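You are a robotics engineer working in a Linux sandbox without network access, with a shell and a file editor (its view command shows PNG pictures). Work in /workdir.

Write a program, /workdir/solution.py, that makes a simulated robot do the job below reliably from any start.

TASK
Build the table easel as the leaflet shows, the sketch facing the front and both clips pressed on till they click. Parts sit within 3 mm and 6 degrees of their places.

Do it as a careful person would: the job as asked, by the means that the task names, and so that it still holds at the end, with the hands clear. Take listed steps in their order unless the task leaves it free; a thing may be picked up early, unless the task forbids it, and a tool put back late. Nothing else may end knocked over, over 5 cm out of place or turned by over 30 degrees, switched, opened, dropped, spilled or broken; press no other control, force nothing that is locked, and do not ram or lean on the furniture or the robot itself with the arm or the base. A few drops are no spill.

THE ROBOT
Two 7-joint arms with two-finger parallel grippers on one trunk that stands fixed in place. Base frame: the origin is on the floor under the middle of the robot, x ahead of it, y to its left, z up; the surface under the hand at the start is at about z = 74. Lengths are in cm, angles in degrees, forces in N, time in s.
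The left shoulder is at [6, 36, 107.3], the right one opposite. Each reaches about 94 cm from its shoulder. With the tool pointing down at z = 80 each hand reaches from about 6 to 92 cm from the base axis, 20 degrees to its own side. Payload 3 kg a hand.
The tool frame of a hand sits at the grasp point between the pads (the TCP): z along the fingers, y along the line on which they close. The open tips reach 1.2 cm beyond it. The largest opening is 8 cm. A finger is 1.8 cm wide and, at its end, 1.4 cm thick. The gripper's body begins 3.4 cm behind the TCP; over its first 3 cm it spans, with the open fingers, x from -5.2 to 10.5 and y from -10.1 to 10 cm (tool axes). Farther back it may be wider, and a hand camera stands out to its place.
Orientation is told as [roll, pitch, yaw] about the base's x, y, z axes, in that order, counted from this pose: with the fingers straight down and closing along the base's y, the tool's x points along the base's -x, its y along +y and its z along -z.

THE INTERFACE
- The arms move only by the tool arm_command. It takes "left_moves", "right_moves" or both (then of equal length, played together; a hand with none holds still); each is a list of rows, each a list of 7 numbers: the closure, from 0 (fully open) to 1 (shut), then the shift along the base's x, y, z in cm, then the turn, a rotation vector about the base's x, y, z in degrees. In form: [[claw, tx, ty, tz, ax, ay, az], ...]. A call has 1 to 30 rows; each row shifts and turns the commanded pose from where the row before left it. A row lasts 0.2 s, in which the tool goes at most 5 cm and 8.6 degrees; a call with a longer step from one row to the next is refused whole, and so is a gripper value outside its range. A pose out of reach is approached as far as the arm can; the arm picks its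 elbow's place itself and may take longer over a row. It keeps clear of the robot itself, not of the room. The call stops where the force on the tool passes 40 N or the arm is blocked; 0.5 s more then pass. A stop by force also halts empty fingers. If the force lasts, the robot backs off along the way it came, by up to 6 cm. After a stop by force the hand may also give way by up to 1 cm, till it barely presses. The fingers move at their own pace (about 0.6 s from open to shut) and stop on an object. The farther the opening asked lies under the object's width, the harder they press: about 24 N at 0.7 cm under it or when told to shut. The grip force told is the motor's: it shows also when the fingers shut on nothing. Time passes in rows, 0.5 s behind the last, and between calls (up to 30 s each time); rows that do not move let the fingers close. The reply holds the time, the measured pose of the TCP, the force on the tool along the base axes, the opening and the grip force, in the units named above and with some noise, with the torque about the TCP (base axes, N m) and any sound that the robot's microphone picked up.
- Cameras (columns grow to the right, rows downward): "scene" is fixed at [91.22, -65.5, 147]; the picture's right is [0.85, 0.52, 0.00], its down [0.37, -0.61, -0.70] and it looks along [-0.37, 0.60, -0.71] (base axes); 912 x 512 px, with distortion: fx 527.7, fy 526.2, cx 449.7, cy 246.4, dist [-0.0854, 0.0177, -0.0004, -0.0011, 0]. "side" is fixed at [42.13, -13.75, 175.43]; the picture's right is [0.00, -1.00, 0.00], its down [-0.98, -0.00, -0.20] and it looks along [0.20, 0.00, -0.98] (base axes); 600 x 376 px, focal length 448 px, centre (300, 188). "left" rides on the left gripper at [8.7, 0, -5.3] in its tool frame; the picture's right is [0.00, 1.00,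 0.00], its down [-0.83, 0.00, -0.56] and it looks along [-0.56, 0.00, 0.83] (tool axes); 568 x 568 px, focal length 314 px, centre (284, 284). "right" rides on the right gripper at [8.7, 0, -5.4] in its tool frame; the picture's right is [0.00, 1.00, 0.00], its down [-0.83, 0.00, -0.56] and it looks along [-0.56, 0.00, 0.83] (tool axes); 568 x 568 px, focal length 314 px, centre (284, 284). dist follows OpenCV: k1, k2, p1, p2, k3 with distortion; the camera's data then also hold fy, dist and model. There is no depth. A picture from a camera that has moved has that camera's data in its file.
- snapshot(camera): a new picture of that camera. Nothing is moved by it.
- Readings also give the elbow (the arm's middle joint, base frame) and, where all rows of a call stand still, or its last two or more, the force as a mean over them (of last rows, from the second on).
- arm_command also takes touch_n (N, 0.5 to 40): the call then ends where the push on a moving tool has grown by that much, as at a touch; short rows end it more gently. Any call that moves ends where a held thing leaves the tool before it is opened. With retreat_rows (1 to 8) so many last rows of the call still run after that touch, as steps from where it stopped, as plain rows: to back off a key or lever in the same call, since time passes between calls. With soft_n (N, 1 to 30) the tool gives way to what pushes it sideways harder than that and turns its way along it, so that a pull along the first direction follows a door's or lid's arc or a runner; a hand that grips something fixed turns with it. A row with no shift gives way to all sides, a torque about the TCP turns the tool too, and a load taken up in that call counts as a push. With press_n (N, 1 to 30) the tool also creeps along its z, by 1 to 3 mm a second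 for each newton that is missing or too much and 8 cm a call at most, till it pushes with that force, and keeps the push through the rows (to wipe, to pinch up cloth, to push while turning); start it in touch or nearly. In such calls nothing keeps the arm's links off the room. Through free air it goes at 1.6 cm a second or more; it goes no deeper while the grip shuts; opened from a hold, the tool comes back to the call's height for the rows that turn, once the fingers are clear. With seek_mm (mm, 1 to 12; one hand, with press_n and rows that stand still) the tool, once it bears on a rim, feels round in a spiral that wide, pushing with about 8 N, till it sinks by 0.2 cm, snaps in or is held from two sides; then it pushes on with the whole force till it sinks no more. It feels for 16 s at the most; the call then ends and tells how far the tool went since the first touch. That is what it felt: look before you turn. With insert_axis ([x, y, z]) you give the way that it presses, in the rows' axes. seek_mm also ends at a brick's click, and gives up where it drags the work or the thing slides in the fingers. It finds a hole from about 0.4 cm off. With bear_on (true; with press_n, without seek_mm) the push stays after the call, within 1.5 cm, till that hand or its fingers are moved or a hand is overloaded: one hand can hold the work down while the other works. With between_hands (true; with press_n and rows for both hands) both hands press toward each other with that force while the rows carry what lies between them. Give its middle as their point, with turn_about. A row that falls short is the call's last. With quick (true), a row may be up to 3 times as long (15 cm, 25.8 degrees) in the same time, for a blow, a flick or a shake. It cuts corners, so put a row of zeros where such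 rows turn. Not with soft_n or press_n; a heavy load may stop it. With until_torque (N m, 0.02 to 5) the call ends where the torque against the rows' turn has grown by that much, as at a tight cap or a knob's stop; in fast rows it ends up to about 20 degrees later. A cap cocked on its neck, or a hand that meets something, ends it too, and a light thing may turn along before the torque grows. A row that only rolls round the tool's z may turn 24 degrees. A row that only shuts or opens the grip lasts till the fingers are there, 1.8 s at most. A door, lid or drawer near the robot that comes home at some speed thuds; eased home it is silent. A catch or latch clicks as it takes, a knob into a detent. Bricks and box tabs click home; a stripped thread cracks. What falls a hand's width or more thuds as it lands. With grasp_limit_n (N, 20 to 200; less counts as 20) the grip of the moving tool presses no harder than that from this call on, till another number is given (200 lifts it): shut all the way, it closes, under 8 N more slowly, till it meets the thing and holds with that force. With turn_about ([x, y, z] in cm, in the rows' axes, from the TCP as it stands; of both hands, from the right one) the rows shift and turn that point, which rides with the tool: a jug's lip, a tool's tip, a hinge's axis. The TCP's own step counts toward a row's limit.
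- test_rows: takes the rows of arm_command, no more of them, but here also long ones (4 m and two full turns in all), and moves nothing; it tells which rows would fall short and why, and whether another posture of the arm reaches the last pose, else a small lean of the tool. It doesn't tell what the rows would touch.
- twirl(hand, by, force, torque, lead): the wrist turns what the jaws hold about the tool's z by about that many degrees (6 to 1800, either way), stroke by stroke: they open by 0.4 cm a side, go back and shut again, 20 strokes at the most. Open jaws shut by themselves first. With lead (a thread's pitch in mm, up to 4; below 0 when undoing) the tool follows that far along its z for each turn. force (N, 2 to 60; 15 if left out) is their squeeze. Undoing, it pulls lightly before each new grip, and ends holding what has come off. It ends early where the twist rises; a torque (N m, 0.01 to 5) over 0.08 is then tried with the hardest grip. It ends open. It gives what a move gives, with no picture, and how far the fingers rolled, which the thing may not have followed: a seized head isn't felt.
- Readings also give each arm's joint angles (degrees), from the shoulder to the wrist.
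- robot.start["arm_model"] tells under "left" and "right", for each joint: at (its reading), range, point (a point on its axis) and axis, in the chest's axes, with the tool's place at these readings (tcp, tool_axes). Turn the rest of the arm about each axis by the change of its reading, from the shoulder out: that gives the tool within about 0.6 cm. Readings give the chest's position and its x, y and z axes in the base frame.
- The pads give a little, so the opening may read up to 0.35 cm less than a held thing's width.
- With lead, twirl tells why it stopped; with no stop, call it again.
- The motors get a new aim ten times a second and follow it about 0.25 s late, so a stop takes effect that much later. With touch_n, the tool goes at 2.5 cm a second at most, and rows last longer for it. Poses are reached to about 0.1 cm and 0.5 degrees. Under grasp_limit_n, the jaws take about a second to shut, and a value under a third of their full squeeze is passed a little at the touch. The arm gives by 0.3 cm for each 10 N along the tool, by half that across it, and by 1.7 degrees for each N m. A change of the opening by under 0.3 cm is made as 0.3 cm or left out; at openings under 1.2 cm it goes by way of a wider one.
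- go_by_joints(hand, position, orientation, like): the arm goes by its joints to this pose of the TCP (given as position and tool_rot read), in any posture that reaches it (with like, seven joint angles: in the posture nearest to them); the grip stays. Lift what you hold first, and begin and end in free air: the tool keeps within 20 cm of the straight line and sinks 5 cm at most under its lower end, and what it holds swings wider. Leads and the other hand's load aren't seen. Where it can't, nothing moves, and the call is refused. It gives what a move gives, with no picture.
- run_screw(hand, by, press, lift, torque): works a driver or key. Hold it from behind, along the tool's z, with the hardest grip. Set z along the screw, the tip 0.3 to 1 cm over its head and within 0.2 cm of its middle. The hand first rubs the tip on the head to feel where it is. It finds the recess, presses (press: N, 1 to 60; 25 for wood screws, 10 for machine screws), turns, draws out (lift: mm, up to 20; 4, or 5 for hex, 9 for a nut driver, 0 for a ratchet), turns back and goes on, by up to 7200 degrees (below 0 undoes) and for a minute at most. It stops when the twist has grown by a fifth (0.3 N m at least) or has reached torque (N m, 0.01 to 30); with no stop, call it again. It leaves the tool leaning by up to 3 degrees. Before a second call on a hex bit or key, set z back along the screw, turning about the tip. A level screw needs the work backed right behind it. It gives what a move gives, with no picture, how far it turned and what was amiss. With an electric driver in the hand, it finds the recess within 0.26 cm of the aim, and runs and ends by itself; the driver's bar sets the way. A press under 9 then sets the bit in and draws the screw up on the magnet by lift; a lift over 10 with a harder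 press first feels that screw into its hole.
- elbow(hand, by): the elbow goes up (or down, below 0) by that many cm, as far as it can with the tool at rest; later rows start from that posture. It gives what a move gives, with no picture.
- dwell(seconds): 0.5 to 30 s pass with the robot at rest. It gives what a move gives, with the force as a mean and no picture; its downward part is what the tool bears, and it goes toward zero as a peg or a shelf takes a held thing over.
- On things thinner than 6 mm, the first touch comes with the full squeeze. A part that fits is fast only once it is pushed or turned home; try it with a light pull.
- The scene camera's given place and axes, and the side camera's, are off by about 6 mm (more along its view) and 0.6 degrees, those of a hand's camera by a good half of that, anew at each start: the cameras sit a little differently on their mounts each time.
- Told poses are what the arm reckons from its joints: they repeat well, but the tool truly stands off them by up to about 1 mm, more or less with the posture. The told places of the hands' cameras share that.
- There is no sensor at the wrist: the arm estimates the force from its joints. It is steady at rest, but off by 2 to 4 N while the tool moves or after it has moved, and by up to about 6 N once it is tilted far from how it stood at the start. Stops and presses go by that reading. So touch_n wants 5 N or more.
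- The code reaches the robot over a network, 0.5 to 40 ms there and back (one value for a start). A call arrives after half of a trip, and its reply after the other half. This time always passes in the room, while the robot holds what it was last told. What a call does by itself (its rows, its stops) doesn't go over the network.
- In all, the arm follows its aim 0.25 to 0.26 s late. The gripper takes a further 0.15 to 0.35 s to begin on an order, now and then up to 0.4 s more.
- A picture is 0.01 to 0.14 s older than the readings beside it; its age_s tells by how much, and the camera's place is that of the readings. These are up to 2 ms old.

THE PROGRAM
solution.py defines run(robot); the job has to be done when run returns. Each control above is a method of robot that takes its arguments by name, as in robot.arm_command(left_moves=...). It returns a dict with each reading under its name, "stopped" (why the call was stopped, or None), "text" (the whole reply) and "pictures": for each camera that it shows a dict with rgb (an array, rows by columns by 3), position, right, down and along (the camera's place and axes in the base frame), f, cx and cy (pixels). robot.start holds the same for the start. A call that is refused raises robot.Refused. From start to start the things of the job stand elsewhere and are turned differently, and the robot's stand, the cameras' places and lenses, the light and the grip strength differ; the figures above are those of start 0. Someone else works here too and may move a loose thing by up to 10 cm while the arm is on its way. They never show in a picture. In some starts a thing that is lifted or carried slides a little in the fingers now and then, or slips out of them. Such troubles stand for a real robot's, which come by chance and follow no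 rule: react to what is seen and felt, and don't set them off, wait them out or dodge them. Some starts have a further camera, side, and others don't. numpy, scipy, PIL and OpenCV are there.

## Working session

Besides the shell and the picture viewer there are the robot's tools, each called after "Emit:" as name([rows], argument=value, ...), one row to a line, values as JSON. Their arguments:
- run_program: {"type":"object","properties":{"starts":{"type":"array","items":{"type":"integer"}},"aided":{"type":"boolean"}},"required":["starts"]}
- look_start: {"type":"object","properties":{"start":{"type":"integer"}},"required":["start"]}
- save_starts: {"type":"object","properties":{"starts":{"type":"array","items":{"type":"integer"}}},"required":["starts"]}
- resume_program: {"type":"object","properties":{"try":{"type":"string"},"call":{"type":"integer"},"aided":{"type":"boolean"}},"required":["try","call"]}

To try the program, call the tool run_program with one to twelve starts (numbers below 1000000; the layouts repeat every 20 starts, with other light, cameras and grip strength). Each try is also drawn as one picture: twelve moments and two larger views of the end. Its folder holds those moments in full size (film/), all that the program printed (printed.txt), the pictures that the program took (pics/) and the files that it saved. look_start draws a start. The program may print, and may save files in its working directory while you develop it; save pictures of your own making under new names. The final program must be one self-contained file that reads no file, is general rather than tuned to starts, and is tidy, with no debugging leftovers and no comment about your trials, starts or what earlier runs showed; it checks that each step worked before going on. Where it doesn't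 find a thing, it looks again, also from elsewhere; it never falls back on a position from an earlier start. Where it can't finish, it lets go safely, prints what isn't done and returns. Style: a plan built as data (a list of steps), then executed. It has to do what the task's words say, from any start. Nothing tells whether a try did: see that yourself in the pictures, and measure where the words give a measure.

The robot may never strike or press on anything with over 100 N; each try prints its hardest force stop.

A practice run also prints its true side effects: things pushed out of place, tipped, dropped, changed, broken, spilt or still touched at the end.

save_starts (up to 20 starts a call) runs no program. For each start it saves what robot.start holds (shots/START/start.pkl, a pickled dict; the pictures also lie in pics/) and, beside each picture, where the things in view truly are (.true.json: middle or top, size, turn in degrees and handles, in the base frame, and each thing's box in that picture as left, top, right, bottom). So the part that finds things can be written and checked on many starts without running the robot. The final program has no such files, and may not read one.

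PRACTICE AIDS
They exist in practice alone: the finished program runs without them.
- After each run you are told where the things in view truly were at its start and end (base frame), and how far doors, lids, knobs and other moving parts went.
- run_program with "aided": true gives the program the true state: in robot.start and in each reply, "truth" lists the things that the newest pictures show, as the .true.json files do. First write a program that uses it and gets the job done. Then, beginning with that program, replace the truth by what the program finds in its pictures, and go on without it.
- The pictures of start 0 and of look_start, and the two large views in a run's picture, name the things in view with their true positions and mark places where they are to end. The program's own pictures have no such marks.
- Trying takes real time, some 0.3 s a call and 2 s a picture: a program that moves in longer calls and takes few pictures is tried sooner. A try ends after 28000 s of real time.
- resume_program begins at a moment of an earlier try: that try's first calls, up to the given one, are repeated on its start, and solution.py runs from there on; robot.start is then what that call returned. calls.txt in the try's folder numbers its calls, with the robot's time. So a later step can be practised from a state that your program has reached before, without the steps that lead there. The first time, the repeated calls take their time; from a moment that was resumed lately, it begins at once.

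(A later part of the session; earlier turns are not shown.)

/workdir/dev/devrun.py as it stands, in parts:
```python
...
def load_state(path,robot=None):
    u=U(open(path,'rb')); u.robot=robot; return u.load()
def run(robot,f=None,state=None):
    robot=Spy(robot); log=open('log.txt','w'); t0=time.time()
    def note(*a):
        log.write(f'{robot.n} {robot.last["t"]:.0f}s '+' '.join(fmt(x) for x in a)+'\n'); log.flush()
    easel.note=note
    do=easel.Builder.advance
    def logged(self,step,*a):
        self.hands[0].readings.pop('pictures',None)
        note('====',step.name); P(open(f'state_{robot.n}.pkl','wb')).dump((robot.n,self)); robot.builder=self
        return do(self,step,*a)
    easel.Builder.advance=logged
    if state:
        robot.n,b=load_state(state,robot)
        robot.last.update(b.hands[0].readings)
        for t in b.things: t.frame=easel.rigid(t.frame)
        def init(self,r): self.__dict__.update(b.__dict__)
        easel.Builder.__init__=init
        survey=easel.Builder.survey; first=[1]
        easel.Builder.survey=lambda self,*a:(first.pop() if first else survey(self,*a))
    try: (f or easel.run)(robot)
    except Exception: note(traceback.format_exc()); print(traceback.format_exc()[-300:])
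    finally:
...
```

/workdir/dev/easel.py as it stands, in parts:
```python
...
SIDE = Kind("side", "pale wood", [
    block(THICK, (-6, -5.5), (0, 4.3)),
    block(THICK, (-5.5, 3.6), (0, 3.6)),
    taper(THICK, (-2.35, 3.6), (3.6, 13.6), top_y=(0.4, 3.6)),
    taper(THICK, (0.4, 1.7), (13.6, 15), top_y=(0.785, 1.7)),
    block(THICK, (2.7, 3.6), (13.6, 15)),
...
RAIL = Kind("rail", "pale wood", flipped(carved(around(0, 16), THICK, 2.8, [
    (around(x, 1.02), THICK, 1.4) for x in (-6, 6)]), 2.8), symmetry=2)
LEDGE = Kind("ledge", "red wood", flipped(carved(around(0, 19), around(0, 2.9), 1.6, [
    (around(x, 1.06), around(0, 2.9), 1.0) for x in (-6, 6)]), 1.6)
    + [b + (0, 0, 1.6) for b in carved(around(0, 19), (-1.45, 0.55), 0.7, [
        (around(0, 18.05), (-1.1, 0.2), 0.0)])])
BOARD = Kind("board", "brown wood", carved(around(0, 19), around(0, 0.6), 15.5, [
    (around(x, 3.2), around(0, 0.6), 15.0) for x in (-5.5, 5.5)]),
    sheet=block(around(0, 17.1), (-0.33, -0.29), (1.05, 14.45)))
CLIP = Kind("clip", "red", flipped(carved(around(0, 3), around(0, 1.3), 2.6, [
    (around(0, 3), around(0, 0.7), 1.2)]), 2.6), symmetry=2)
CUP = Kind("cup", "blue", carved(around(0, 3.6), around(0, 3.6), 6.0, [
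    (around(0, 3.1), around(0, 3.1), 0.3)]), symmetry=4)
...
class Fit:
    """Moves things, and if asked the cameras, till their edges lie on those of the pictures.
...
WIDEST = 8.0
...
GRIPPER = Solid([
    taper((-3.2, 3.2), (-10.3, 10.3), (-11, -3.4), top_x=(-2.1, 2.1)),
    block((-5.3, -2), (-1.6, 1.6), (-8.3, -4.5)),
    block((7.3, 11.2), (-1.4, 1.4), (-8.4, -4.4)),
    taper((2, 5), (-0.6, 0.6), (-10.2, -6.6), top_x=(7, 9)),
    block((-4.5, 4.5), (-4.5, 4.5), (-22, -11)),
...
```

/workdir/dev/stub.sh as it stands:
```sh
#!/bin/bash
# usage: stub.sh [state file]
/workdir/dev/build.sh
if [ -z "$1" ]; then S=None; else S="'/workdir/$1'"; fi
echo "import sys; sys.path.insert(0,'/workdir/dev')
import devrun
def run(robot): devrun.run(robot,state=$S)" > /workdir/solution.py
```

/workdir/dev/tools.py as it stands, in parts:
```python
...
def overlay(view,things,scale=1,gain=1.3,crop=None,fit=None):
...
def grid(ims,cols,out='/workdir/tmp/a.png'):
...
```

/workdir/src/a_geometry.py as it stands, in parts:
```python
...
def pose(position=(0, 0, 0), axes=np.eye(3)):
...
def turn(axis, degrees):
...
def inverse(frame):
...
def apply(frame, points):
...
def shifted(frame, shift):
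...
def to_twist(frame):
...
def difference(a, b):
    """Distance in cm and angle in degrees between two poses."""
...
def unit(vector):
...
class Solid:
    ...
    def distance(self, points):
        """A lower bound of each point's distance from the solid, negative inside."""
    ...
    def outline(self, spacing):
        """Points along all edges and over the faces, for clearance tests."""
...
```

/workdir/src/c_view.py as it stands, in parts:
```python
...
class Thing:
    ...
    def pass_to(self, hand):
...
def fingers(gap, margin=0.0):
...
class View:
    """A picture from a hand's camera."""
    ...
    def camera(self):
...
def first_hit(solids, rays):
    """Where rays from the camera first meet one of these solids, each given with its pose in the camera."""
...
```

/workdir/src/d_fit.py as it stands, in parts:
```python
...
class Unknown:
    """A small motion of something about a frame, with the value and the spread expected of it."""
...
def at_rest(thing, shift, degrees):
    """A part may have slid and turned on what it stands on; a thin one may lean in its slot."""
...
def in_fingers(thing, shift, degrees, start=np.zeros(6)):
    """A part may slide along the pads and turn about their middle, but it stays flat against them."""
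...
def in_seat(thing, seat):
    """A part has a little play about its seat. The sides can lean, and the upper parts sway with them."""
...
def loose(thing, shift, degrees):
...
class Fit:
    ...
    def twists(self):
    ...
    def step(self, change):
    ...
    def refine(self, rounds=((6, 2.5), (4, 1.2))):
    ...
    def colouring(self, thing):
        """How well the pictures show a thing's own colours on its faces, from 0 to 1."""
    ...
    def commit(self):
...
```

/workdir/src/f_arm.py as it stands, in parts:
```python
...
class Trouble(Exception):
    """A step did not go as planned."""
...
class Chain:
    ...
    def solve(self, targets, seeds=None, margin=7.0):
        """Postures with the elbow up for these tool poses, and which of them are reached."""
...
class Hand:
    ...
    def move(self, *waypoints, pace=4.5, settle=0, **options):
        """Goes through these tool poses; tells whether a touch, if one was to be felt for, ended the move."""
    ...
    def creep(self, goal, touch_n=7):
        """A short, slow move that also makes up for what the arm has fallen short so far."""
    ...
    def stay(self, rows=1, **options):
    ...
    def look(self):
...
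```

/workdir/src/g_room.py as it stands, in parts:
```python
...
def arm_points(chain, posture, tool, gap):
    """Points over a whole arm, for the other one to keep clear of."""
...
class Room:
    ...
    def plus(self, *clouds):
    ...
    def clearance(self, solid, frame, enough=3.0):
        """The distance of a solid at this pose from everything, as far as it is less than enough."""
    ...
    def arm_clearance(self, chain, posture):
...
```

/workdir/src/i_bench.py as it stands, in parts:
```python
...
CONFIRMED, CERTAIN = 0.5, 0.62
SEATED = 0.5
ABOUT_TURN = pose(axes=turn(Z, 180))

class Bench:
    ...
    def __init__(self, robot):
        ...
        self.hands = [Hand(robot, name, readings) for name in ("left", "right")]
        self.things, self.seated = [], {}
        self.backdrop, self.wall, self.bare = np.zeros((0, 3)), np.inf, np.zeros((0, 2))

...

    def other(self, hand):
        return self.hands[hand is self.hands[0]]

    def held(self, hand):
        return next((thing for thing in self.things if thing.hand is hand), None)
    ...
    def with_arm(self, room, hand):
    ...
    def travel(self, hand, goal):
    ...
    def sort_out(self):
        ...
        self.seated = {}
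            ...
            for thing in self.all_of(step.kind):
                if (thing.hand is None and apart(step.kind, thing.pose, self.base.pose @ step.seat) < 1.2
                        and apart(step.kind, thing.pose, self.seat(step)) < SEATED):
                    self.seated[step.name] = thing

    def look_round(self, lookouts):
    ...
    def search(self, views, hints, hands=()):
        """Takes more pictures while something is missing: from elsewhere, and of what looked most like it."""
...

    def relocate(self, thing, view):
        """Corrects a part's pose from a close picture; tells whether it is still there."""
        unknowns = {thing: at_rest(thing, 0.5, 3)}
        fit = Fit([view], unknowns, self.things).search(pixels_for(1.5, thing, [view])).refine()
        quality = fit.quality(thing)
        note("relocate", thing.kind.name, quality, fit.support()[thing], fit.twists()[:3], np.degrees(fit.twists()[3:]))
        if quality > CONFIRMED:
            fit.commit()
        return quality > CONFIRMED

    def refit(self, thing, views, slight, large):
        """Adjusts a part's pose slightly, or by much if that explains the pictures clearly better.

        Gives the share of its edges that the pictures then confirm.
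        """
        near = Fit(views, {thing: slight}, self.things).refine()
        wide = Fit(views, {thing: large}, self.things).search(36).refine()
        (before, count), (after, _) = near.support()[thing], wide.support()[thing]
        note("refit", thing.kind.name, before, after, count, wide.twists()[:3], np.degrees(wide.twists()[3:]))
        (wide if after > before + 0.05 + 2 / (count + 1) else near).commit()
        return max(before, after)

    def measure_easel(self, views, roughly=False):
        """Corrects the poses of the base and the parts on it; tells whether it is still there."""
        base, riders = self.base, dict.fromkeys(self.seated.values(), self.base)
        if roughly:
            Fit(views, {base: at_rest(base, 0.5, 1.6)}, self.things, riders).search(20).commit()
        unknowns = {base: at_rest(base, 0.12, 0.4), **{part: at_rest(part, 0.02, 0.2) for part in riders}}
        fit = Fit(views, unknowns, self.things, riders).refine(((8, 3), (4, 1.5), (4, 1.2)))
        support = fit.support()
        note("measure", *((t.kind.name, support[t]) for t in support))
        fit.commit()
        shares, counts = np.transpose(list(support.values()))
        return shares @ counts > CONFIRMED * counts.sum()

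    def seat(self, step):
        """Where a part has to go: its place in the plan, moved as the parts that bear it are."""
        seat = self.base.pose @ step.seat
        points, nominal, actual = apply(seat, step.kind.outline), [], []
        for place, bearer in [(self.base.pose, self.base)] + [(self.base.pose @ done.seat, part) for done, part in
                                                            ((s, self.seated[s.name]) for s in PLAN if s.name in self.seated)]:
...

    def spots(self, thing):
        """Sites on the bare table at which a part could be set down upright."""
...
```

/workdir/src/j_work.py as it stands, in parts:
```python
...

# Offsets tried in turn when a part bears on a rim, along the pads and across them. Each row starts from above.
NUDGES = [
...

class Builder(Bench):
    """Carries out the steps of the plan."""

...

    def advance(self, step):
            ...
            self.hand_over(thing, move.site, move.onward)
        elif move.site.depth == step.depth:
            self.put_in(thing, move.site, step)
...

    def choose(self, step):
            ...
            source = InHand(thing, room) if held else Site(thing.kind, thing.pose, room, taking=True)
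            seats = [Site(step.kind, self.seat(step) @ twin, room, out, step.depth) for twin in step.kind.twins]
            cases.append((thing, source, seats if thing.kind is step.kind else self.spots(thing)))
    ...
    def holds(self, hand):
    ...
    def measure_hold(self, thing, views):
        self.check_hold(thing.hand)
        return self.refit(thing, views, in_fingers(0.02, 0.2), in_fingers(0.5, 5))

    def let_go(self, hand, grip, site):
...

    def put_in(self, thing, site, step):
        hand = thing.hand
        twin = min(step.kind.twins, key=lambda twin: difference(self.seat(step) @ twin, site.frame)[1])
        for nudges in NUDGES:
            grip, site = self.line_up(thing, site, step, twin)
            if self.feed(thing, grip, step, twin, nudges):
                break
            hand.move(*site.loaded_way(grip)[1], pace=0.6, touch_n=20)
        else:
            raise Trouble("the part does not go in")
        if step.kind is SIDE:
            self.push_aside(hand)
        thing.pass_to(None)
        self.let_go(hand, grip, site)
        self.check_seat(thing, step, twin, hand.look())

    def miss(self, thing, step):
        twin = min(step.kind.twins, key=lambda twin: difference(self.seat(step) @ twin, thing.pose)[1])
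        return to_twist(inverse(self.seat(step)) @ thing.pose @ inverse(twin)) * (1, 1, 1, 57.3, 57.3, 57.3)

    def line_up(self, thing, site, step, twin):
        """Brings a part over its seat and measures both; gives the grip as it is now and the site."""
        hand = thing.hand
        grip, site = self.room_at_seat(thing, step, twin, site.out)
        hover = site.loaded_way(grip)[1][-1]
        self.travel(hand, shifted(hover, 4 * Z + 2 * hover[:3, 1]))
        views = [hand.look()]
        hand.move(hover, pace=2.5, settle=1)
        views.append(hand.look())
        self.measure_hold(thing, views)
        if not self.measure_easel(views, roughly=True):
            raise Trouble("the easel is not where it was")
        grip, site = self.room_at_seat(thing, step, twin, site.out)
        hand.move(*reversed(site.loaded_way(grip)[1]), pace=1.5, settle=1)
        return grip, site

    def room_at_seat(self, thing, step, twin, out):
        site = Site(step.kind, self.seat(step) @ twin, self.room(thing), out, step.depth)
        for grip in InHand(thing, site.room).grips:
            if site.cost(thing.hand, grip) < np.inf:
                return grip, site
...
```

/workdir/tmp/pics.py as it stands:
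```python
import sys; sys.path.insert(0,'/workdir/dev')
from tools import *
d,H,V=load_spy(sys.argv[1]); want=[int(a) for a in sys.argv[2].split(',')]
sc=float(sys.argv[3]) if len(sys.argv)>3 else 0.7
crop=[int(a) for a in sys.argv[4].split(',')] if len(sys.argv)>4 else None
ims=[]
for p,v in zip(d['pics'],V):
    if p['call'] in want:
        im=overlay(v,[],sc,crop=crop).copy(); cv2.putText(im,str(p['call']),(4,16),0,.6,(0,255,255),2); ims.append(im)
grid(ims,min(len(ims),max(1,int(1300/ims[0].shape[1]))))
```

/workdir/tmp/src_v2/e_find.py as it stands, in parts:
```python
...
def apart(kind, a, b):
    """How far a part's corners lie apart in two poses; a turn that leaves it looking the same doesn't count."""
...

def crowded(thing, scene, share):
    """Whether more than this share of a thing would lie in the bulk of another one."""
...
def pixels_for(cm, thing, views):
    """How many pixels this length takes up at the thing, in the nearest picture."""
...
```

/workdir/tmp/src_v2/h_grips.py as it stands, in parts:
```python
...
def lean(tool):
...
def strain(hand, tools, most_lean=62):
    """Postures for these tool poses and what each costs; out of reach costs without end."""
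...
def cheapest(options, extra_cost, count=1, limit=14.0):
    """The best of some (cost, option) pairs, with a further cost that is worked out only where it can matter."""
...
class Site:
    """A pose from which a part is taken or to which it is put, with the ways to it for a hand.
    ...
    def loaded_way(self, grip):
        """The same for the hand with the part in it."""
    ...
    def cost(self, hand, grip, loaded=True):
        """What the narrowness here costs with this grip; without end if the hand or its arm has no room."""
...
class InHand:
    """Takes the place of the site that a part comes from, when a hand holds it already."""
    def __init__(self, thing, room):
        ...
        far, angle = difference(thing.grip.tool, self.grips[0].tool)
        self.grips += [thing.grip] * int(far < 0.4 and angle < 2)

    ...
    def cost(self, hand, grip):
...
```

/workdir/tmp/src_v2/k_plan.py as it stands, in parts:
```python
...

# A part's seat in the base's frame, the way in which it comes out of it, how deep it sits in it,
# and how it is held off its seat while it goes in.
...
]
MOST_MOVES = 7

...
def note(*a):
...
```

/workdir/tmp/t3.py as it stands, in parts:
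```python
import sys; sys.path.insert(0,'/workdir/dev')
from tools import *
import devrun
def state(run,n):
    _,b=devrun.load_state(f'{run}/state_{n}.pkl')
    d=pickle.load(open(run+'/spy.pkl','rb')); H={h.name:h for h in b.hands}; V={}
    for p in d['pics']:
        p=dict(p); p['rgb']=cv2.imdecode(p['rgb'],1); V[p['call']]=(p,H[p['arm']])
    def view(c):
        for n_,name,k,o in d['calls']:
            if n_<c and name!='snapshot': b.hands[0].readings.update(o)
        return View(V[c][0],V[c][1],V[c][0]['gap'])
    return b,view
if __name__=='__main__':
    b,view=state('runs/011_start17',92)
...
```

```bash
cd /workdir && python3 - <<'E'
def sub(path,a,b):
    s=open(path).read(); assert s.count(a)==1,(path,a,s.count(a))
    open(path,'w').write(s.replace(a,b))
def cut(path,a,b,new):
    s=open(path).read(); i=s.index(a); j=s.index(b,i) if b else len(s)
    open(path,'w').write(s[:i]+new+s[j:])
B='src/i_bench.py'
sub(B,'''        self.things, self.seated = [], {}
''','''        self.hands[0].partner, self.hands[1].partner = reversed(self.hands)
        self.things, self.seated = [], {}
''')
sub(B,'''    def other(self, hand):
        return self.hands[hand is self.hands[0]]

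''','')
cut(B,'    def relocate(','    def spots(','''    def relocate(self, thing, view):
        """Corrects a part's pose from a close picture; tells whether it is still there."""
        fit = Fit([view], {thing: at_rest(thing, 0.5, 3)}, self.things)
        share, count = fit.search(pixels_for(1.5, thing, [view])).refine().support()[thing]
        note("relocate", thing.kind.name, fit.colouring(thing), share, count, fit.twists()[:3], np.degrees(fit.twists()[3:]))
        there = share * count / (count + 4) > 0.55 and fit.colouring(thing) > 0.35
        if there:
            fit.commit()
        return there

    def refit(self, thing, views, slight, *large):
        """Adjusts a part's pose slightly, or by much if that explains the pictures clearly better.

        Gives the share of its edges that the pictures then confirm.
        """
        best = Fit(views, {thing: slight}, self.things).refine()
        share, count = best.support()[thing]
        for unknown in large:
            fit = Fit(views, {thing: unknown}, self.things).search(36).refine()
            if fit.support()[thing][0] > share + 0.04 + 2 / (count + 1):
                note("refit", thing.kind.name, share, fit.support()[thing], fit.twists()[:3], np.degrees(fit.twists()[3:]))
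                best, (share, count) = fit, fit.support()[thing]
            if share > 0.78:
                break
        best.commit()
        return share

    def measure_easel(self, views, held=None, roughly=False):
        """Corrects the poses of the base, the parts on it and a part in a hand; tells whether the easel is there.

        All pictures but the first may be a little out, as the two arms don't reckon quite alike.
        """
        base, riders = self.base, dict.fromkeys(self.seated.values(), self.base)
        if roughly:
            Fit(views, {base: at_rest(base, 0.5, 1.6)}, self.things, riders).search(20).commit()
        unknowns = {step.name: step for step in PLAN}
        unknowns = {part: in_seat(part, base.pose @ unknowns[name].seat) for name, part in self.seated.items()}
        unknowns.update({view: Unknown(view.hand.mount, 0.08, 0.12) for view in views[1:]})
        unknowns.update({base: at_rest(base, 0.12, 0.4)} | ({held: in_fingers(held, 0.1, 1)} if held else {}))
        fit = Fit(views, unknowns, self.things, riders).refine(((9, 3.5), (5, 2), (4, 1.2)))
        support = fit.support()
        note("measure", *(f"{t.kind.name[:2]} {support[t][0]:.2f}/{support[t][1]}" for t in support),
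             *(unknowns[v].twist[:3] for v in views[1:2]))
        fit.commit()
        shares, counts = np.transpose([support[thing] for thing in support if thing is not held])
        return shares @ counts > CONFIRMED * counts.sum()

    def bearings(self, step):
        """The points at which a part touches others in its seat: as planned, and as those parts truly stand."""
        points, planned, actual = apply(self.base.pose @ step.seat, step.kind.outline), [], []
        bearers = [(self.base.pose @ done.seat, self.seated[done.name]) for done in PLAN[:PLAN.index(step)]
                   if done.name in self.seated]
        for place, bearer in [(self.base.pose, self.base), *bearers]:
            planned.append(points[bearer.kind.solid.distance(apply(inverse(place), points)) < 0.3])
            actual.append(apply(bearer.pose @ nearest_twin(bearer.kind, bearer.pose, place) @ inverse(place), planned[-1]))
        return np.vstack(planned), np.vstack(actual)

    def seat(self, step):
        """Where a part has to go: its place in the plan, moved as the parts that bear it are."""
        planned, actual = self.bearings(step)
        spin = Rotation.align_vectors(actual - actual.mean(0), planned - planned.mean(0))[0].as_matrix()
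        return pose(actual.mean(0), spin) @ pose(-planned.mean(0)) @ self.base.pose @ step.seat

''')
sub('src/e_find.py','''def crowded(''','''def nearest_twin(kind, a, b):
    """Of the turns that leave a part looking the same, the one that takes pose a nearest to b."""
    return min(kind.twins, key=lambda twin: difference(a @ twin, b)[1])


def crowded(''')
sub('src/h_grips.py','far < 0.4 and angle < 2','far < 0.4 and angle < 5')
open('src/h_grips.py','a').write('''

def lookouts(hand, room, hiders, points, blind):
    """The best tool poses from which a free hand sees these points, looking across the direction `blind`."""
    angles = list(itertools.product(range(0, 360, 15), (110, 125, 140), range(0, 360, 45)))
    cameras = [(far, pose(points.mean(0) - far * axes[:, 2], axes @ turn(X, aside)))
               for axes in Rotation.from_euler("ZXZ", angles, degrees=True).as_matrix()
               for far in (22, 27, 33, 40) for aside in (8, -20)]
    tools = np.array([camera for _, camera in cameras]) @ inverse(hand.mount)
    sights = unit(points.mean(0) - np.array([camera[:3, 3] for _, camera in cameras]))
    postures, costs = strain(hand, tools)
    costs = 0.3 * costs + [(far / 20) ** 2 for far, _ in cameras] + 6 * (sights @ blind) ** 2 + 2 * sights[:, 2] ** 2

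    def hindrance(i):
        if (min(room.clearance(solid, tools[i], 4.5) for solid in (fingers(WIDEST), GRIPPER)) < 4.5
                or room.arm_clearance(hand.chain, postures[i]) < 4):
            return np.inf
        seen_from = inverse(cameras[i][1])
        solids = [(solid, seen_from @ frame) for solid, frame in hiders + [(fingers(WIDEST), tools[i])]]
        return 7 * (first_hit(solids, apply(seen_from, points)) < 0.99).mean()
    return [tools[i] for _, i in cheapest(zip(costs, range(len(tools))), hindrance, count=3)]
''')
W='src/j_work.py'
cut(W,'# Offsets tried','class Builder','''# Offsets along the easel's x and y that are tried in turn when a part bears on a rim.
NUDGES = 0.06 * np.array([(0, 0), (0, 0), (1, 0), (-1, 0), (0, 1), (0, -1), (2, 0), (-2, 0), (0, 2), (0, -2),
                          (1, 1), (-1, -1), (1, -1), (-1, 1), (3.5, 0), (-3.5, 0)])


''')
sub(W,'''        return self.refit(thing, views, in_fingers(0.02, 0.2), in_fingers(0.5, 5))
''','''        down = -thing.hand.tool[2, :3] * (1, 0, 1)
        starts = [np.r_[slide * down, 0, np.radians(tip), 0] for slide, tip in (
            (0, 0), (1.1, 0), (2.2, 0), (3.3, 0), (0, 12), (0, -12), (0, 24), (0, -24))]
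        return self.refit(thing, views, in_fingers(thing, 0.05, 0.5), *(in_fingers(thing, 0.5, 5, at) for at in starts))
''')
cut(W,'    def put_in(',None,'''    def put_in(self, thing, site, step):
        hand = thing.hand
        fitting = Fitting(self, thing, step, site)
        grip, site = fitting.line_up()
        try:
            fitting.feed()
        except Trouble:
            if self.holds(hand):
                hand.move(*site.loaded_way(grip)[1], pace=0.6, touch_n=20)
            raise
        thing.pass_to(None)
        self.let_go(hand, grip, site)
        self.check_seat(thing, step, [watcher.look() for watcher in fitting.watchers])

    def check_seat(self, thing, step, views):
        """Makes sure that a part has stayed in its seat after the fingers have left it."""
        self.measure_easel(views)
        support = self.refit(thing, views, loose(thing, 0.1, 1), loose(thing, 0.4, 3))
        seat = self.seat(step)
        note("released", support, to_twist(inverse(seat) @ thing.pose @ nearest_twin(step.kind, thing.pose, seat)) * (1, 1, 1, 57.3, 57.3, 57.3))
        if support < 0.6 or not self.sits(thing, step):
            raise Trouble("the part is not in its seat")
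        self.seated[step.name] = thing


class Fitting:
    """One part on its way into its seat, watched by the hand that holds it and, from the side, by the other."""

    def __init__(self, builder, thing, step, site):
        self.builder, self.thing, self.hand, self.step, self.site = builder, thing, thing.hand, step, site
        self.twin = nearest_twin(step.kind, builder.seat(step), site.frame)
        self.watchers = [self.hand]
        self.seat = self.spread = None

    def measure(self, roughly=False):
        builder, views = self.builder, [watcher.look() for watcher in self.watchers]
        if roughly and not builder.measure_easel(views, roughly=True):
            raise Trouble("the easel is not where it was")
        builder.measure_hold(self.thing, views)
        builder.measure_easel(views, self.thing)
        self.seat = builder.seat(self.step)
        planned, actual = builder.bearings(self.step)
        along = apply(inverse(builder.base.pose @ self.step.seat), planned)[:, 0]
        self.spread = np.polyfit(along, apply(inverse(self.seat), actual)[:, 0] - along, 1)[0]
        note("at", self.heights(), self.miss(), 12 * self.spread)

    def miss(self):
        part = self.thing.pose @ inverse(self.twin)
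        return np.array([apply(inverse(self.seat) @ part, (x, 0, 0))[:2] - (x * (1 + self.spread), 0) for x in self.step.notches])

    def heights(self, tool=None):
        """How far the part's notches, or its foot, stand above their places."""
        part = (self.hand.tool if tool is None else tool) @ self.thing.frame @ inverse(self.twin)
        feet = np.outer(self.step.notches, X)
        return (apply(part, feet) - apply(self.seat, feet)) @ self.site.out

    def tool_for(self, heights, notch=0.0, nudge=(0, 0)):
        """The tool's pose with the notches at these heights, and the one at x = `notch` just over its bearer."""
        tilt = turn(Y, np.degrees((heights[0] - heights[-1]) / 12))
        aside = self.seat[:3, :2] @ np.add(nudge, (notch * self.spread, 0))
        part = shifted(self.seat @ self.step.entry @ pose(axes=tilt), np.mean(heights) * self.site.out + aside)
        return part @ self.twin @ inverse(self.thing.frame)

    def way_in(self):
        """Plans anew for things as they are now; gives the grip and the poses from the seat outward."""
        self.site = Site(self.step.kind, self.seat @ self.twin, self.builder.room(self.thing), self.site.out, self.site.depth)
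        for grip in InHand(self.thing, self.site.room).grips:
            if self.site.cost(self.hand, grip) < np.inf:
                return grip, self.site.loaded_way(grip)[1]
        raise Trouble("there is no room for the hand at the seat")

    def line_up(self):
        """Brings the part to just over its seat; gives the grip as it is now and the site."""
        self.seat = self.builder.seat(self.step)
        self.builder.travel(self.hand, shifted(self.way_in()[1][-1], 3 * Z))
        self.measure(roughly=True)
        self.post_watcher(self.site.tool(self.way_in()[0]))
        self.measure(roughly=True)
        grip, way = self.way_in()
        self.hand.move(way[-1], pace=1.5)
        if self.hand.move(*reversed(way), pace=0.5, touch_n=10, settle=1):
            self.hand.move(way[-1], pace=0.5, touch_n=20)
            raise Trouble("something is in the way")
        return grip, self.site

    def post_watcher(self, lowest):
        """Brings the free hand to where it sees what the holding hand can't: the part's place along the pads."""
        builder, hand, watcher = self.builder, self.hand, self.hand.partner
        posture = hand.chain.solve([lowest], [hand.posture])[0][0]
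        room = builder.with_arm(builder.room(), hand).plus(arm_points(hand.chain, posture, lowest, hand.gap))
        hiders = [(thing.kind.solid, thing.pose) for thing in builder.things if thing is not self.thing]
        hiders += [(GRIPPER, lowest), (fingers(round(hand.gap, 1)), lowest)]
        points = apply(shifted(self.seat, self.step.rims[-1] * self.site.out), self.step.kind.outline[::5])
        watcher.closure = 0.0
        for tool in lookouts(watcher, room, hiders, points, lowest[:3, 0]):
            with contextlib.suppress(Trouble):
                builder.travel(watcher, tool)
                watcher.stay()
                self.watchers.append(watcher)
                note("watcher", apply(inverse(self.seat), (tool @ watcher.mount)[:3, 3]), lean(tool))
                return

    def feed(self):
        """Takes the part past the rims of its seat one by one, and then home."""
        tries = Counter()
        self.measure()
        while self.heights().max() > 0.15 or not tries[0]:
            rims = [rim for rim in self.step.rims for height in self.heights() if height > rim - 0.15]
            if tries[len(rims)] == (len(NUDGES) if rims else 3):
                raise Trouble("the part does not go in")
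            if rims:
                self.pass_rim(rims[0], NUDGES[tries[len(rims)]])
            else:
                self.push_home()
            tries[len(rims)] += 1
            self.measure()

    def pass_rim(self, rim, nudge):
        """Lowers the part a little way past a rim. At the last rim it is tilted to enter one notch at a time."""
        hand, notches = self.hand, np.array(self.step.notches)
        outside = self.heights() > rim - 0.15
        first = np.where(outside, self.heights(self.seat @ self.twin @ self.thing.grip.tool), np.inf).argmin()

        def tool_at(height):
            if rim > self.step.rims[-1]:
                return self.tool_for(np.full(len(notches), height), nudge=nudge)
            heights = np.where(outside, height + 0.55, rim - 0.3)
            heights[first] = height
            return self.tool_for(heights, notches[first], nudge)

        note("rim", rim, first, nudge)
        if self.heights().max() < rim + 0.2 or self.heights()[first] < rim + 0.2:
            hand.move(tool_at(rim + 0.6), pace=0.3, touch_n=15)
        if hand.creep(tool_at(rim + 0.45)) or hand.creep(tool_at(rim + 0.32)):
            return
        self.measure()
        for height in (0.24, 0.18, 0.14, 0.12):
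            if hand.creep(tool_at(rim + height)):
                return
            note("crept", self.miss())
            if np.abs(to_twist(inverse(tool_at(rim + height)) @ hand.tool @ pose())[:2]).max() < 0.025:
                break
        touched = hand.creep(tool_at(rim - 0.32))
        note("down", touched, self.heights(), self.miss(), hand.force)

    def push_home(self):
        hand, level = self.hand, np.ones(len(self.step.notches))
        touched = hand.creep(self.tool_for(0.2 * level)) or hand.creep(self.tool_for(-0.3 * level), touch_n=9)
        note("home", touched, self.heights(), self.miss(), hand.force)
        if self.step.kind is CLIP:
            hand.clicked = False
            for force in (16, 30, 30):
                if not hand.clicked:
                    hand.stay(15, press_n=force, insert_axis=[float(v) for v in -self.site.out])
                    note("pressed", force, hand.clicked, self.heights(), self.miss(), hand.force)
            if not hand.clicked:
                raise Trouble("the clip does not click")
''')
sub(B,'''                if (thing.hand is None and apart(step.kind, thing.pose, self.base.pose @ step.seat) < 1.2
                        and apart(step.kind, thing.pose, self.seat(step)) < SEATED):
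                    self.seated[step.name] = thing
''','''                if thing.hand is None and self.sits(thing, step):
                    self.seated[step.name] = thing

    def sits(self, thing, step):
        """Whether a part is right down in its seat. It may lean there, as the rails will set a side upright."""
        seat = self.seat(step)
        miss = inverse(seat) @ thing.pose @ nearest_twin(step.kind, thing.pose, seat)
        feet = apply(miss, np.outer(step.notches, X)) - np.outer(step.notches, X)
        return bool((np.abs(feet) < (0.3, 0.3, 0.2)).all()) and difference(miss, np.eye(4))[1] < 5.5
''')
sub(B,'SEATED = 0.5\n','')
P='src/k_plan.py'
cut(P,"# A part's seat","MOST_MOVES",'''# A part's seat in the base's frame, the way in which it comes out of it, the heights over the seat at which it can
# catch on a rim, where along its length it is notched, and how it is held off its seat while it goes in.
Step = namedtuple("Step", "name kind seat out rims notches entry", defaults=[(0,), np.eye(4)])

LEAN = turn(X, -18.6)
BOARD_SEAT = pose((-2.5, -2.66, 5.4), LEAN) @ pose((0, -0.3, 0))
PLAN = [
    Step("left side", SIDE, pose((-8.5, 0, 0.8)), Z, [1.2]),
    Step("right side", SIDE, pose((3.5, 0, 0.8)), Z, [1.2]),
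    Step("low rail", RAIL, pose((-2.5, 4.8, 2.6)), Z, [2.8, 1.4], (-6, 6)),
    Step("top rail", RAIL, pose((-2.5, 2.2, 13.0)), Z, [2.8, 1.4], (-6, 6)),
    Step("ledge", LEDGE, pose((-2.5, -3.95, 3.8)), Z, [0.55], (-6, 6)),
    Step("board", BOARD, BOARD_SEAT, Z, [0.7], entry=pose((0, -0.04, 0), turn(X, 0.7))),
    Step("left clip", CLIP, BOARD_SEAT @ pose((-5.5, 0, 13.6)), LEAN @ Z, [1.9, 0.5]),
    Step("right clip", CLIP, BOARD_SEAT @ pose((5.5, 0, 13.6)), LEAN @ Z, [1.9, 0.5]),
    Step("cup", CUP, pose((9.2, 3.0, 0.8)), Z, [1.2]),
]
''')
sub(W,'out, step.depth) for twin','out, step.rims[0] + 0.4) for twin')
sub(W,'elif move.site.depth == step.depth:','elif move.site.depth > 0.6:')
sub(B,'PLAN[:PLAN.index(step)]','itertools.takewhile(lambda done: done is not step, PLAN)')
E
dev/build.sh; python3 -c "import sys; sys.path.insert(0,'dev'); import easel"; cat tmp/t6.py
```

```text
import sys; sys.path.insert(0,'/workdir/tmp')
from t2 import *
def builder(s):
    st,T,P,wall=layout(s); b=Builder.__new__(Builder); b.hands=[H0(st,n) for n in('left','right')]
    b.things=T; b.seated={}; b.backdrop=P; b.wall=wall
    B=pickle.load(open('/workdir/tmp/back.pkl','rb'))
    if 1:
        c=np.array(list(itertools.product(np.arange(36,min(P[:,0].min(),wall-15),CELL),np.arange(-40,38,CELL))))
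        d=cKDTree(np.vstack([apply(t.pose,t.kind.skin)[:,:2] for t in T])).query(c)[0]; b.bare=c[d>0.8]
    return b
def walk(b,steps=PLAN):
    out=[]
    for step in steps:
        for k in range(4):
            t0=time.time()
            try: thing,source,move=b.choose(step)
            except Trouble as e:
                out.append(f'[{step.name} FAIL]'); thing=[t for t in b.all_of(step.kind) if t not in b.seated.values()][0]; thing.hand=None; thing.frame=b.base.pose@step.seat; b.seated[step.name]=thing; break
            g=move.grip; h=move.hand
            d=f"{h.name[0]}{g.tool[0,3]:g},{g.tool[2,3]:g}/w{g.width:g}/{lean(source.tool(g)) if isinstance(source,Site) else -1:.0f}>{lean(move.site.tool(g)):.0f}"
            if time.time()-t0>4: d+=f'({time.time()-t0:.0f}s)'
            if move.onward:
                o=b.other(h); out.append(d+f' HAND{move.site.frame[:3,3].round()}'); o.tool=move.site.tool(move.onward); thing.hand=o; thing.grip=move.onward; thing.frame=inverse(move.onward.tool)
            else:
                thing.hand=None; thing.frame=move.site.frame
                if move.site.depth==step.depth: b.seated[step.name]=thing; out.append(d); break
                out.append(d+f' TABLE{move.site.frame[:2,3].round()}')
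    return out
if __name__=='__main__':
    for s in map(int,sys.argv[1:]): print(s,*walk(builder(s)),sep=' | ',flush=True)
```

```bash
cd /workdir && python3 - <<'E'
def sub(path,a,b):
    s=open(path).read(); assert s.count(a)==1,(path,a,s.count(a))
    open(path,'w').write(s.replace(a,b))
W='src/j_work.py'
sub(W,'''        for height in (0.24, 0.18, 0.14, 0.12):
            if hand.creep(tool_at(rim + height)):
                return
            note("crept", self.miss())
            if np.abs(to_twist(inverse(tool_at(rim + height)) @ hand.tool @ pose())[:2]).max() < 0.025:
                break
''','''        foot = apply(self.thing.frame @ inverse(self.twin), notches[first] * X)
        for goal in (tool_at(rim + height) for height in (0.25, 0.2, 0.16, 0.13)):
            if hand.creep(goal):
                return
            note("crept", self.miss())
            if np.linalg.norm(np.cross(apply(hand.tool, foot) - apply(goal, foot), self.site.out)) < 0.03:
                break
''')
D='dev/devrun.py'
sub(D,'u.robot=robot; return u.load()','''u.robot=robot; n,b=u.load()
    b.hands[0].partner,b.hands[1].partner=b.hands[::-1]
    for h in b.hands: h.clicked=False
    return n,b''')
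sub(D,'def run(robot,f=None,state=None):','''class Done(BaseException): pass
def run(robot,f=None,state=None,until=None,most=999):''')
sub(D,'''        note('====',step.name);''','''        count.append(1)
        if step.name==until or len(count)>most: raise Done
        note('====',step.name);''')
sub(D,'    do=easel.Builder.advance\n','    do=easel.Builder.advance; count=[]\n')
sub(D,'    except Exception: note','    except Done: pass\n    except Exception: note')
sub('tmp/t3.py',"View(V[c][0],V[c][1],V[c][0]['gap'])","View(V[c][0],V[c][1])")
open('dev/stub.sh','w').write('''#!/bin/bash
# usage: stub.sh [state file] [more arguments]
/workdir/dev/build.sh
if [ -z "$1" ]; then S=None; else S="'/workdir/$1'"; fi
echo "import sys; sys.path.insert(0,'/workdir/dev')
import devrun
def run(robot): devrun.run(robot,state=$S,$2)" > /workdir/solution.py
''')
open('tmp/pics.py','w').write('''import sys; sys.path.insert(0,'/workdir/dev')
from tools import *
d=pickle.load(open(sys.argv[1]+'/spy.pkl','rb')); want=[int(a) for a in sys.argv[2].split(',')]
sc=float(sys.argv[3]) if len(sys.argv)>3 else 0.7
crop=[int(a) for a in sys.argv[4].split(',')] if len(sys.argv)>4 else None
ims=[]
class V: pass
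for p in d['pics']:
    if p['call'] in want:
        v=V(); v.rgb=cv2.imdecode(p['rgb'],1)
        im=overlay(v,[],sc,crop=crop).copy(); cv2.putText(im,str(p['call']),(4,16),0,.6,(0,255,255),2); ims.append(im)
print([p['call'] for p in d['pics'] if min(want)-6<p['call']<max(want)+6])
grid(ims,min(len(ims),max(1,int(1300/ims[0].shape[1]))))
''')
E
dev/stub.sh runs/021_start13/state_71.pkl "most=2"
```

```text
(no output)
```

Emit:
resume_program(try="runs/021_start13", call=71)

```text
start 13: the program ran to its end; ended at 438 s after 344 calls; force stops 0; side effects: ez rail1 is still touched; picture: runs/022_start13/film.png
truly, at the start (base frame, cm): easel base middle [52.0, -8.5, 75.0], turned 78.0 degrees; easel side middle [59.1, 19.8, 82.1], turned -88.0 degrees; easel side middle [59.4, 11.8, 82.1], turned -88.0 degrees; cross rail middle [49.3, 15.5, 76.2], turned -88.0 degrees; cross rail middle [35.7, 16.6, 75.4], turned 114.0 degrees; pencil ledge middle [36.7, -17.5, 75.1], turned -95.0 degrees; drawing board middle [59.6, -35.2, 82.2], turned -57.0 degrees; stump cup middle [40.5, -41.2, 77.0], turned 50.0 degrees; board clip middle [51.4, -35.8, 77.9], turned -57.0 degrees; board clip middle [55.8, -42.5, 77.9], turned -57.0 degrees; slotted rack middle [54.3, 15.7, 74.9], turned -88.0 degrees; board holder middle [56.3, -37.4, 76.0], turned -57.0 degrees; eraser pack middle [62.0, -57.0, 74.9], turned -83.0 degrees; brown mailer left inner wall middle [44.6, -61.6, 74.1], turned to 0.0 degrees (shut 90.0, open 0.0); easel leaflet middle [80.9, -20.0, 87.3], turned -98.0 degrees; brown mailer left wall top middle [44.6, -64.5, 74.1], turned to 0.0 degrees (shut 90.0, open 0.0)
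truly, at the end (base frame, cm): easel base middle [51.9, -8.7, 75.0], turned 78.0 degrees; easel side middle [52.4, -5.8, 82.3], turned 78.0 degrees; easel side middle [49.3, -16.9, 82.9], turned 79.0 degrees; cross rail middle [49.3, 15.5, 76.2], turned -88.0 degrees; cross rail middle [38.5, -43.1, 111.3], turned 0.0 degrees; pencil ledge middle [36.7, -17.5, 75.1], turned -95.0 degrees; drawing board middle [59.6, -35.2, 82.2], turned -57.0 degrees; stump cup middle [40.5, -41.2, 77.0], turned 50.0 degrees; board clip middle [51.4, -35.8, 77.9], turned -57.0 degrees; board clip middle [55.8, -42.5, 77.9], turned -57.0 degrees; board holder middle [56.3, -37.4, 76.0], turned -57.0 degrees; brown mailer left inner wall middle [44.6, -61.6, 74.1], turned to 0.0 degrees (shut 90.0, open 0.0); brown mailer left wall top middle [44.6, -64.5, 74.1], turned to 0.0 degrees (shut 90.0, open 0.0)
truly, parts that move: brown mailer left inner wall turns from 90 (shut) to 0 (open) degrees: 0 at the start, 0 to 0 on the way, 0 at the end; brown mailer left wall top turns from 90 (shut) to 0 (open) degrees: 0 at the start, 0 to 0 on the way, 0 at the end
/workdir/dev/easel.py:1558: RuntimeWarning: Mean of empty slice.
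  spin = Rotation.align_vectors(actual - actual.mean(0), planned - planned.mean(0))[0].as_matrix()
  ret = um.true_divide(
/workdir/dev/easel.py:1559: RuntimeWarning: Mean of empty slice.
  return pose(actual.mean(0), spin) @ pose(-planned.mean(0)) @ self.base.pose @ step.seat
  r = _umath_linalg.det(a, signature=signature)
~~^^^^^^^^^^^^^^^^^^^^^^^^
    raise LinAlgError("SVD did not converge")
numpy.linalg.LinAlgError: SVD did not converge
```

```bash
cd /workdir && head -70 runs/022_start13/log.txt | cut -c1-170
```

```text
71 115s ==== low rail
71 115s way low rail right [-0.6 0 1.8] 0.9 0.13 [46.86 -9.91 76.67] None
74 128s relocate rail 1 0.98 140 [-0.1 0.07 0.04] [-0.19 0.02 0.08]
77 131s relocate rail 0.99 0.98 133 [-0.02 0.02 0.09] [0.08 -0.09 0.06]
79 133s gripped 0.88 29.7 [-0.7 0.2 0.8]
83 138s measure si 0.90/145 si 0.98/65 ba 0.82/243
83 138s measure si 0.94/138 si 0.98/65 ba 0.82/243 ra 0.89/131
83 138s at [18.73 18.76] [[0.01 -0.15] [-0.04 -0.15]] 0.04
85 146s watcher [1.98 37.57 16.45] 45.53
87 146s measure si 0.96/214 si 0.89/100 ba 0.75/428 [-0.02 0.06 -0.08]
87 146s measure si 0.96/214 si 0.88/101 ba 0.75/428 ra 0.94/202 [0.02 -0.01 -0.04]
87 146s at [18.74 18.74] [[0.09 -0.13] [0.09 -0.13]] 0
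91 153s measure si 0.81/162 si 0.75/32 ba 0.74/294 ra 0.93/173 [0.02 0.05 -0.01]
91 153s at [3.62 3.54] [[-0.06 0.06] [-0.05 0.06]] -0.01
91 153s rim 2.8 1 [0 0]
95 156s measure si 0.80/152 si 0.84/31 ba 0.71/342 ra 0.97/174 [0.01 0.06 -0.04]
95 156s at [3.15 3.11] [[-0.08 0.04] [-0.08 0.02]] 0
96 157s crept [[-0.02 -0.06] [-0.02 -0.08]]
97 158s crept [[-0.07 0.05] [-0.07 0.03]]
98 159s crept [[0.07 -0.03] [0.07 0.05]]
99 160s crept [[-0.06 0.04] [-0.06 0.02]]
100 161s down False [2.59 2.55] [[0 -0.02] [0 -0.04]] [-0.1 -0.1 1.5]
102 161s measure si 0.74/149 si 0.79/33 ba 0.70/282 ra 0.95/175 [0.01 0.07 -0.03]
102 161s at [2.61 2.49] [[0.04 -0.02] [0.03 -0.03]] 0.01
102 161s rim 1.4 1 [0 0]
106 164s measure si 0.75/153 si 0.77/56 ba 0.75/282 ra 0.97/173 [0 0.08 -0.04]
106 164s at [2.33 1.84] [[0.03 0.05] [0.04 0.04]] -0.02
107 165s crept [[0.04 0.01] [0.04 0]]
108 166s crept [[0.03 0.02] [0.03 0.01]]
109 167s down False [1.81 1.37] [[0.01 -0.06] [0.02 -0.07]] [-1 0 4.6]
111 167s measure si 0.72/156 si 0.87/55 ba 0.73/267 ra 0.94/171 [0.02 0.09 -0.02]
111 167s at [1.76 1.34] [[0 -0.03] [-0.02 -0.03]] 0.02
111 167s rim 1.4 1 [0 0]
116 171s measure si 0.72/155 si 0.75/60 ba 0.70/274 ra 0.90/172 [0.01 0.08 -0.04]
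116 171s at [2.16 1.64] [[0.07 0.05] [0.05 0.04]] 0.01
117 172s crept [[-0.01 -0.01] [-0.03 -0.02]]
118 173s crept [[0.03 -0.08] [0 -0.09]]
119 174s crept [[0.06 0.04] [0.03 0.04]]
120 175s crept [[0.05 0.01] [0.03 0]]
121 177s down False [1.61 1.09] [[0.02 -0.03] [0 -0.02]] [0.4 1.6 1.5]
123 177s measure si 0.77/155 si 0.76/58 ba 0.71/263 ra 0.92/172 [0.01 0.09 -0.05]
123 177s at [1.6 1.06] [[0.07 -0.11] [0.04 -0.09]] 0.02
123 177s rim 1.4 0 [0 0]
127 179s measure si 0.75/153 si 0.81/57 ba 0.71/263 ra 0.90/172 [0.01 0.08 -0.05]
127 179s at [1.74 1.1] [[0.03 -0.09] [0.02 -0.08]] 0
128 180s crept [[0.01 0.02] [0 0.04]]
129 182s down False [1.32 1.24] [[0.03 -0.01] [0.04 0]] [-0.4 0.6 6.1]
131 182s refit rail 0.76 (0.92 166) [0 0 0.07] [0.04 2.12 0.26]
131 182s measure si 0.80/144 si 0.91/57 ba 0.70/261 ra 0.95/177 [0.01 0.09 -0.05]
131 182s at [1.49 1.01] [[-0.03 0.04] [-0.02 -0.08]] -0.02
131 182s rim 1.4 0 [0 0]
136 185s measure si 0.68/148 si 0.74/57 ba 0.74/261 ra 0.96/181 [0.01 0.08 -0.03]
136 185s at [1.72 1.15] [[0.04 -0.1] [0.01 -0.06]] 0.01
137 186s crept [[0.08 0] [0.05 0.06]]
138 187s crept [[-0.15 0.09] [-0.17 0]]
139 188s crept [[0.1 -0.05] [0.08 -0.06]]
140 189s crept [[0.02 0.04] [0 0.04]]
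141 190s down False [1.33 1.22] [[0.01 0] [0 -0.01]] [-0.1 0.8 6.1]
143 190s measure si 0.80/138 si 0.70/56 ba 0.75/302 ra 0.95/181 [0 0.08 -0.05]
143 190s at [1.48 1.1] [[-0.04 0.03] [-0.04 -0.03]] 0
143 190s rim 1.4 0 [0.06 0]
148 193s measure si 0.70/141 si 0.65/55 ba 0.72/265 ra 0.92/182 [0.01 0.08 -0.04]
148 193s at [1.75 1.12] [[0.08 -0.05] [0.04 0.19]] 0.01
149 194s crept [[0.05 0.02] [0.02 0.03]]
150 196s down False [1.37 1.22] [[0.07 0.05] [0.06 0.02]] [0.7 -0.2 4.7]
152 196s measure si 0.80/142 si 0.93/56 ba 0.70/255 ra 0.97/185 [-0.01 0.08 -0.05]
152 196s at [1.49 1.14] [[0.06 0.02] [0.05 -0.07]] 0
152 196s rim 1.4 0 [-0.06 0]
157 199s measure si 0.78/139 si 0.79/56 ba 0.71/262 ra 0.95/185 [0 0.07 -0.05]
157 199s at [1.75 1.11] [[-0.04 0] [-0.01 -0.07]] -0.04
```

```bash
cd /workdir && grep "down\|TROUB\|====\|rim " runs/022_start13/log.txt | cut -c1-110 | sed -n '14,60p'; python3 tmp/pics.py runs/022_start13 87,131 1.7 100,100,468,440
```

```text
152 196s rim 1.4 0 [-0.06 0]
162 204s down False [1.41 1.35] [[-0.06 -0.07] [-0.02 -0.08]] [0.3 0.5 4.2]
164 204s rim 1.4 1 [0.06 0]
174 213s down False [1.76 1.35] [[0.14 -0.05] [0.09 -0.05]] [-1.2 0.6 5.9]
176 213s rim 1.4 1 [-0.06 0]
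184 220s down False [1.81 1.32] [[0 -0.11] [0 -0.03]] [-1.7 1 4.9]
186 220s rim 1.4 1 [0 0.06]
196 228s down False [1.83 1.31] [[0.13 0.04] [0.11 0.1]] [-1.3 0.3 4.4]
198 228s rim 1.4 1 [0 -0.06]
208 237s down False [1.69 1.09] [[0.07 -0.1] [0.05 -0.08]] [-0.8 0.4 1]
210 237s rim 1.4 0 [0 0.06]
219 245s down False [1.4 1.28] [[0 0.01] [0 0]] [-0.5 1.6 5.5]
221 245s rim 1.4 0 [0 -0.06]
228 250s down False [1.38 1.27] [[0.12 -0.08] [0.15 -0.1]] [0.8 0.2 6.6]
230 250s rim 1.4 0 [0.12 0]
240 258s down False [1.32 1.29] [[0.02 -0.05] [0 -0.08]] [1.6 0.3 4.8]
242 258s rim 1.4 0 [-0.12 0]
251 266s down False [1.39 1.34] [[0 -0.04] [0.01 0.03]] [1 0.3 5.5]
253 266s rim 1.4 0 [0 0.12]
260 272s down True [1.35 1.35] [[-0.02 0.03] [-0.07 -0.02]] [-0.6 -0.4 1.6]
262 272s rim 1.4 0 [0 -0.12]
269 277s down True [1.43 1.18] [[0.01 -0.12] [-0.02 -0.18]] [0 0.8 0.2]
271 277s rim 1.4 0 [0.06 0.06]
279 283s down False [1.44 1.27] [[0.07 -0.03] [-0.03 0.01]] [1.8 1.4 6]
281 283s rim 1.4 0 [-0.06 -0.06]
289 290s down True [1.48 1.26] [[0.02 -0.16] [-0.02 -0.1]] [0.4 0.4 1.9]
291 290s rim 1.4 0 [0.06 -0.06]
299 296s down True [1.44 1.22] [[0.04 -0.12] [-0.02 -0.09]] [0.7 0.7 1.1]
301 296s rim 1.4 0 [-0.06 0.06]
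311 304s down True [1.45 1.31] [[-0.09 0.01] [-0.14 -0.01]] [0.4 0 1.4]
313 304s rim 1.4 1 [0.12 0]
323 314s down False [1.78 1.35] [[0.16 0.01] [0.1 0]] [0.7 -0.3 5.1]
325 314s rim 1.4 1 [-0.12 0]
334 322s down False [1.79 1.23] [[-0.1 -0.01] [-0.13 -0.01]] [0.5 0.8 4.5]
336 322s rim 1.4 1 [0 0.12]
346 331s down False [1.78 1.35] [[0.05 0.16] [0 0.11]] [-0.4 1.4 3.8]
348 331s rim 1.4 1 [0 -0.12]
355 337s down False [1.68 1.07] [[0.07 -0.17] [0.02 -0.15]] [-0.2 2.1 1.4]
357 337s rim 1.4 0 [0.21 0]
366 345s down False [1.3 1.22] [[0.22 -0.08] [0.07 0]] [3.3 -0.6 5.6]
368 345s rim 1.4 0 [-0.21 0]
378 353s down False [1.32 1.3] [[-0.11 -0.11] [-0.13 -0.09]] [1.6 4.7 10.1]
381 360s TROUBLE the part does not go in
[83, 86, 87, 90, 91, 94, 95, 101, 102, 105, 106, 110, 111, 115, 116, 122, 123, 126, 127, 130, 131, 135, 136]
```

View /workdir/tmp/a.png

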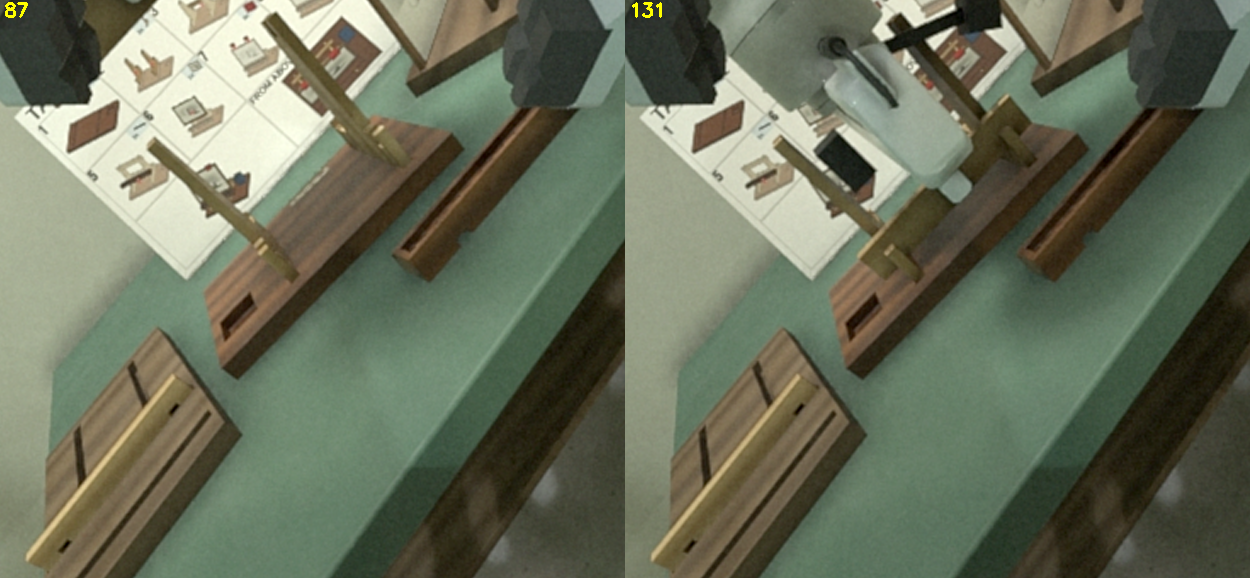

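```bash
cd /workdir && cat > tmp/ov.py <<'E'
# ov.py RUN state calls scale crop  -> overlay of a saved state's things (fit not redone)
import sys; sys.path.insert(0,'/workdir/tmp')
from t3 import *
run=sys.argv[1]; b,view=state(run,int(sys.argv[2])); sc=float(sys.argv[4])
crop=[int(a) for a in sys.argv[5].split(',')] if len(sys.argv)>5 else None
ims=[]
for c in map(int,sys.argv[3].split(',')):
    v=view(c); b.measure_easel([v],roughly=True)
    ims.append(overlay(v,[b.base,*b.seated.values()],sc,crop=crop))
grid(ims,min(len(ims),max(1,int(1400/ims[0].shape[1]))))
E
python3 tmp/ov.py runs/022_start13 71 87,131 3.6 175,240,365,445
```

```text
(no output)
```

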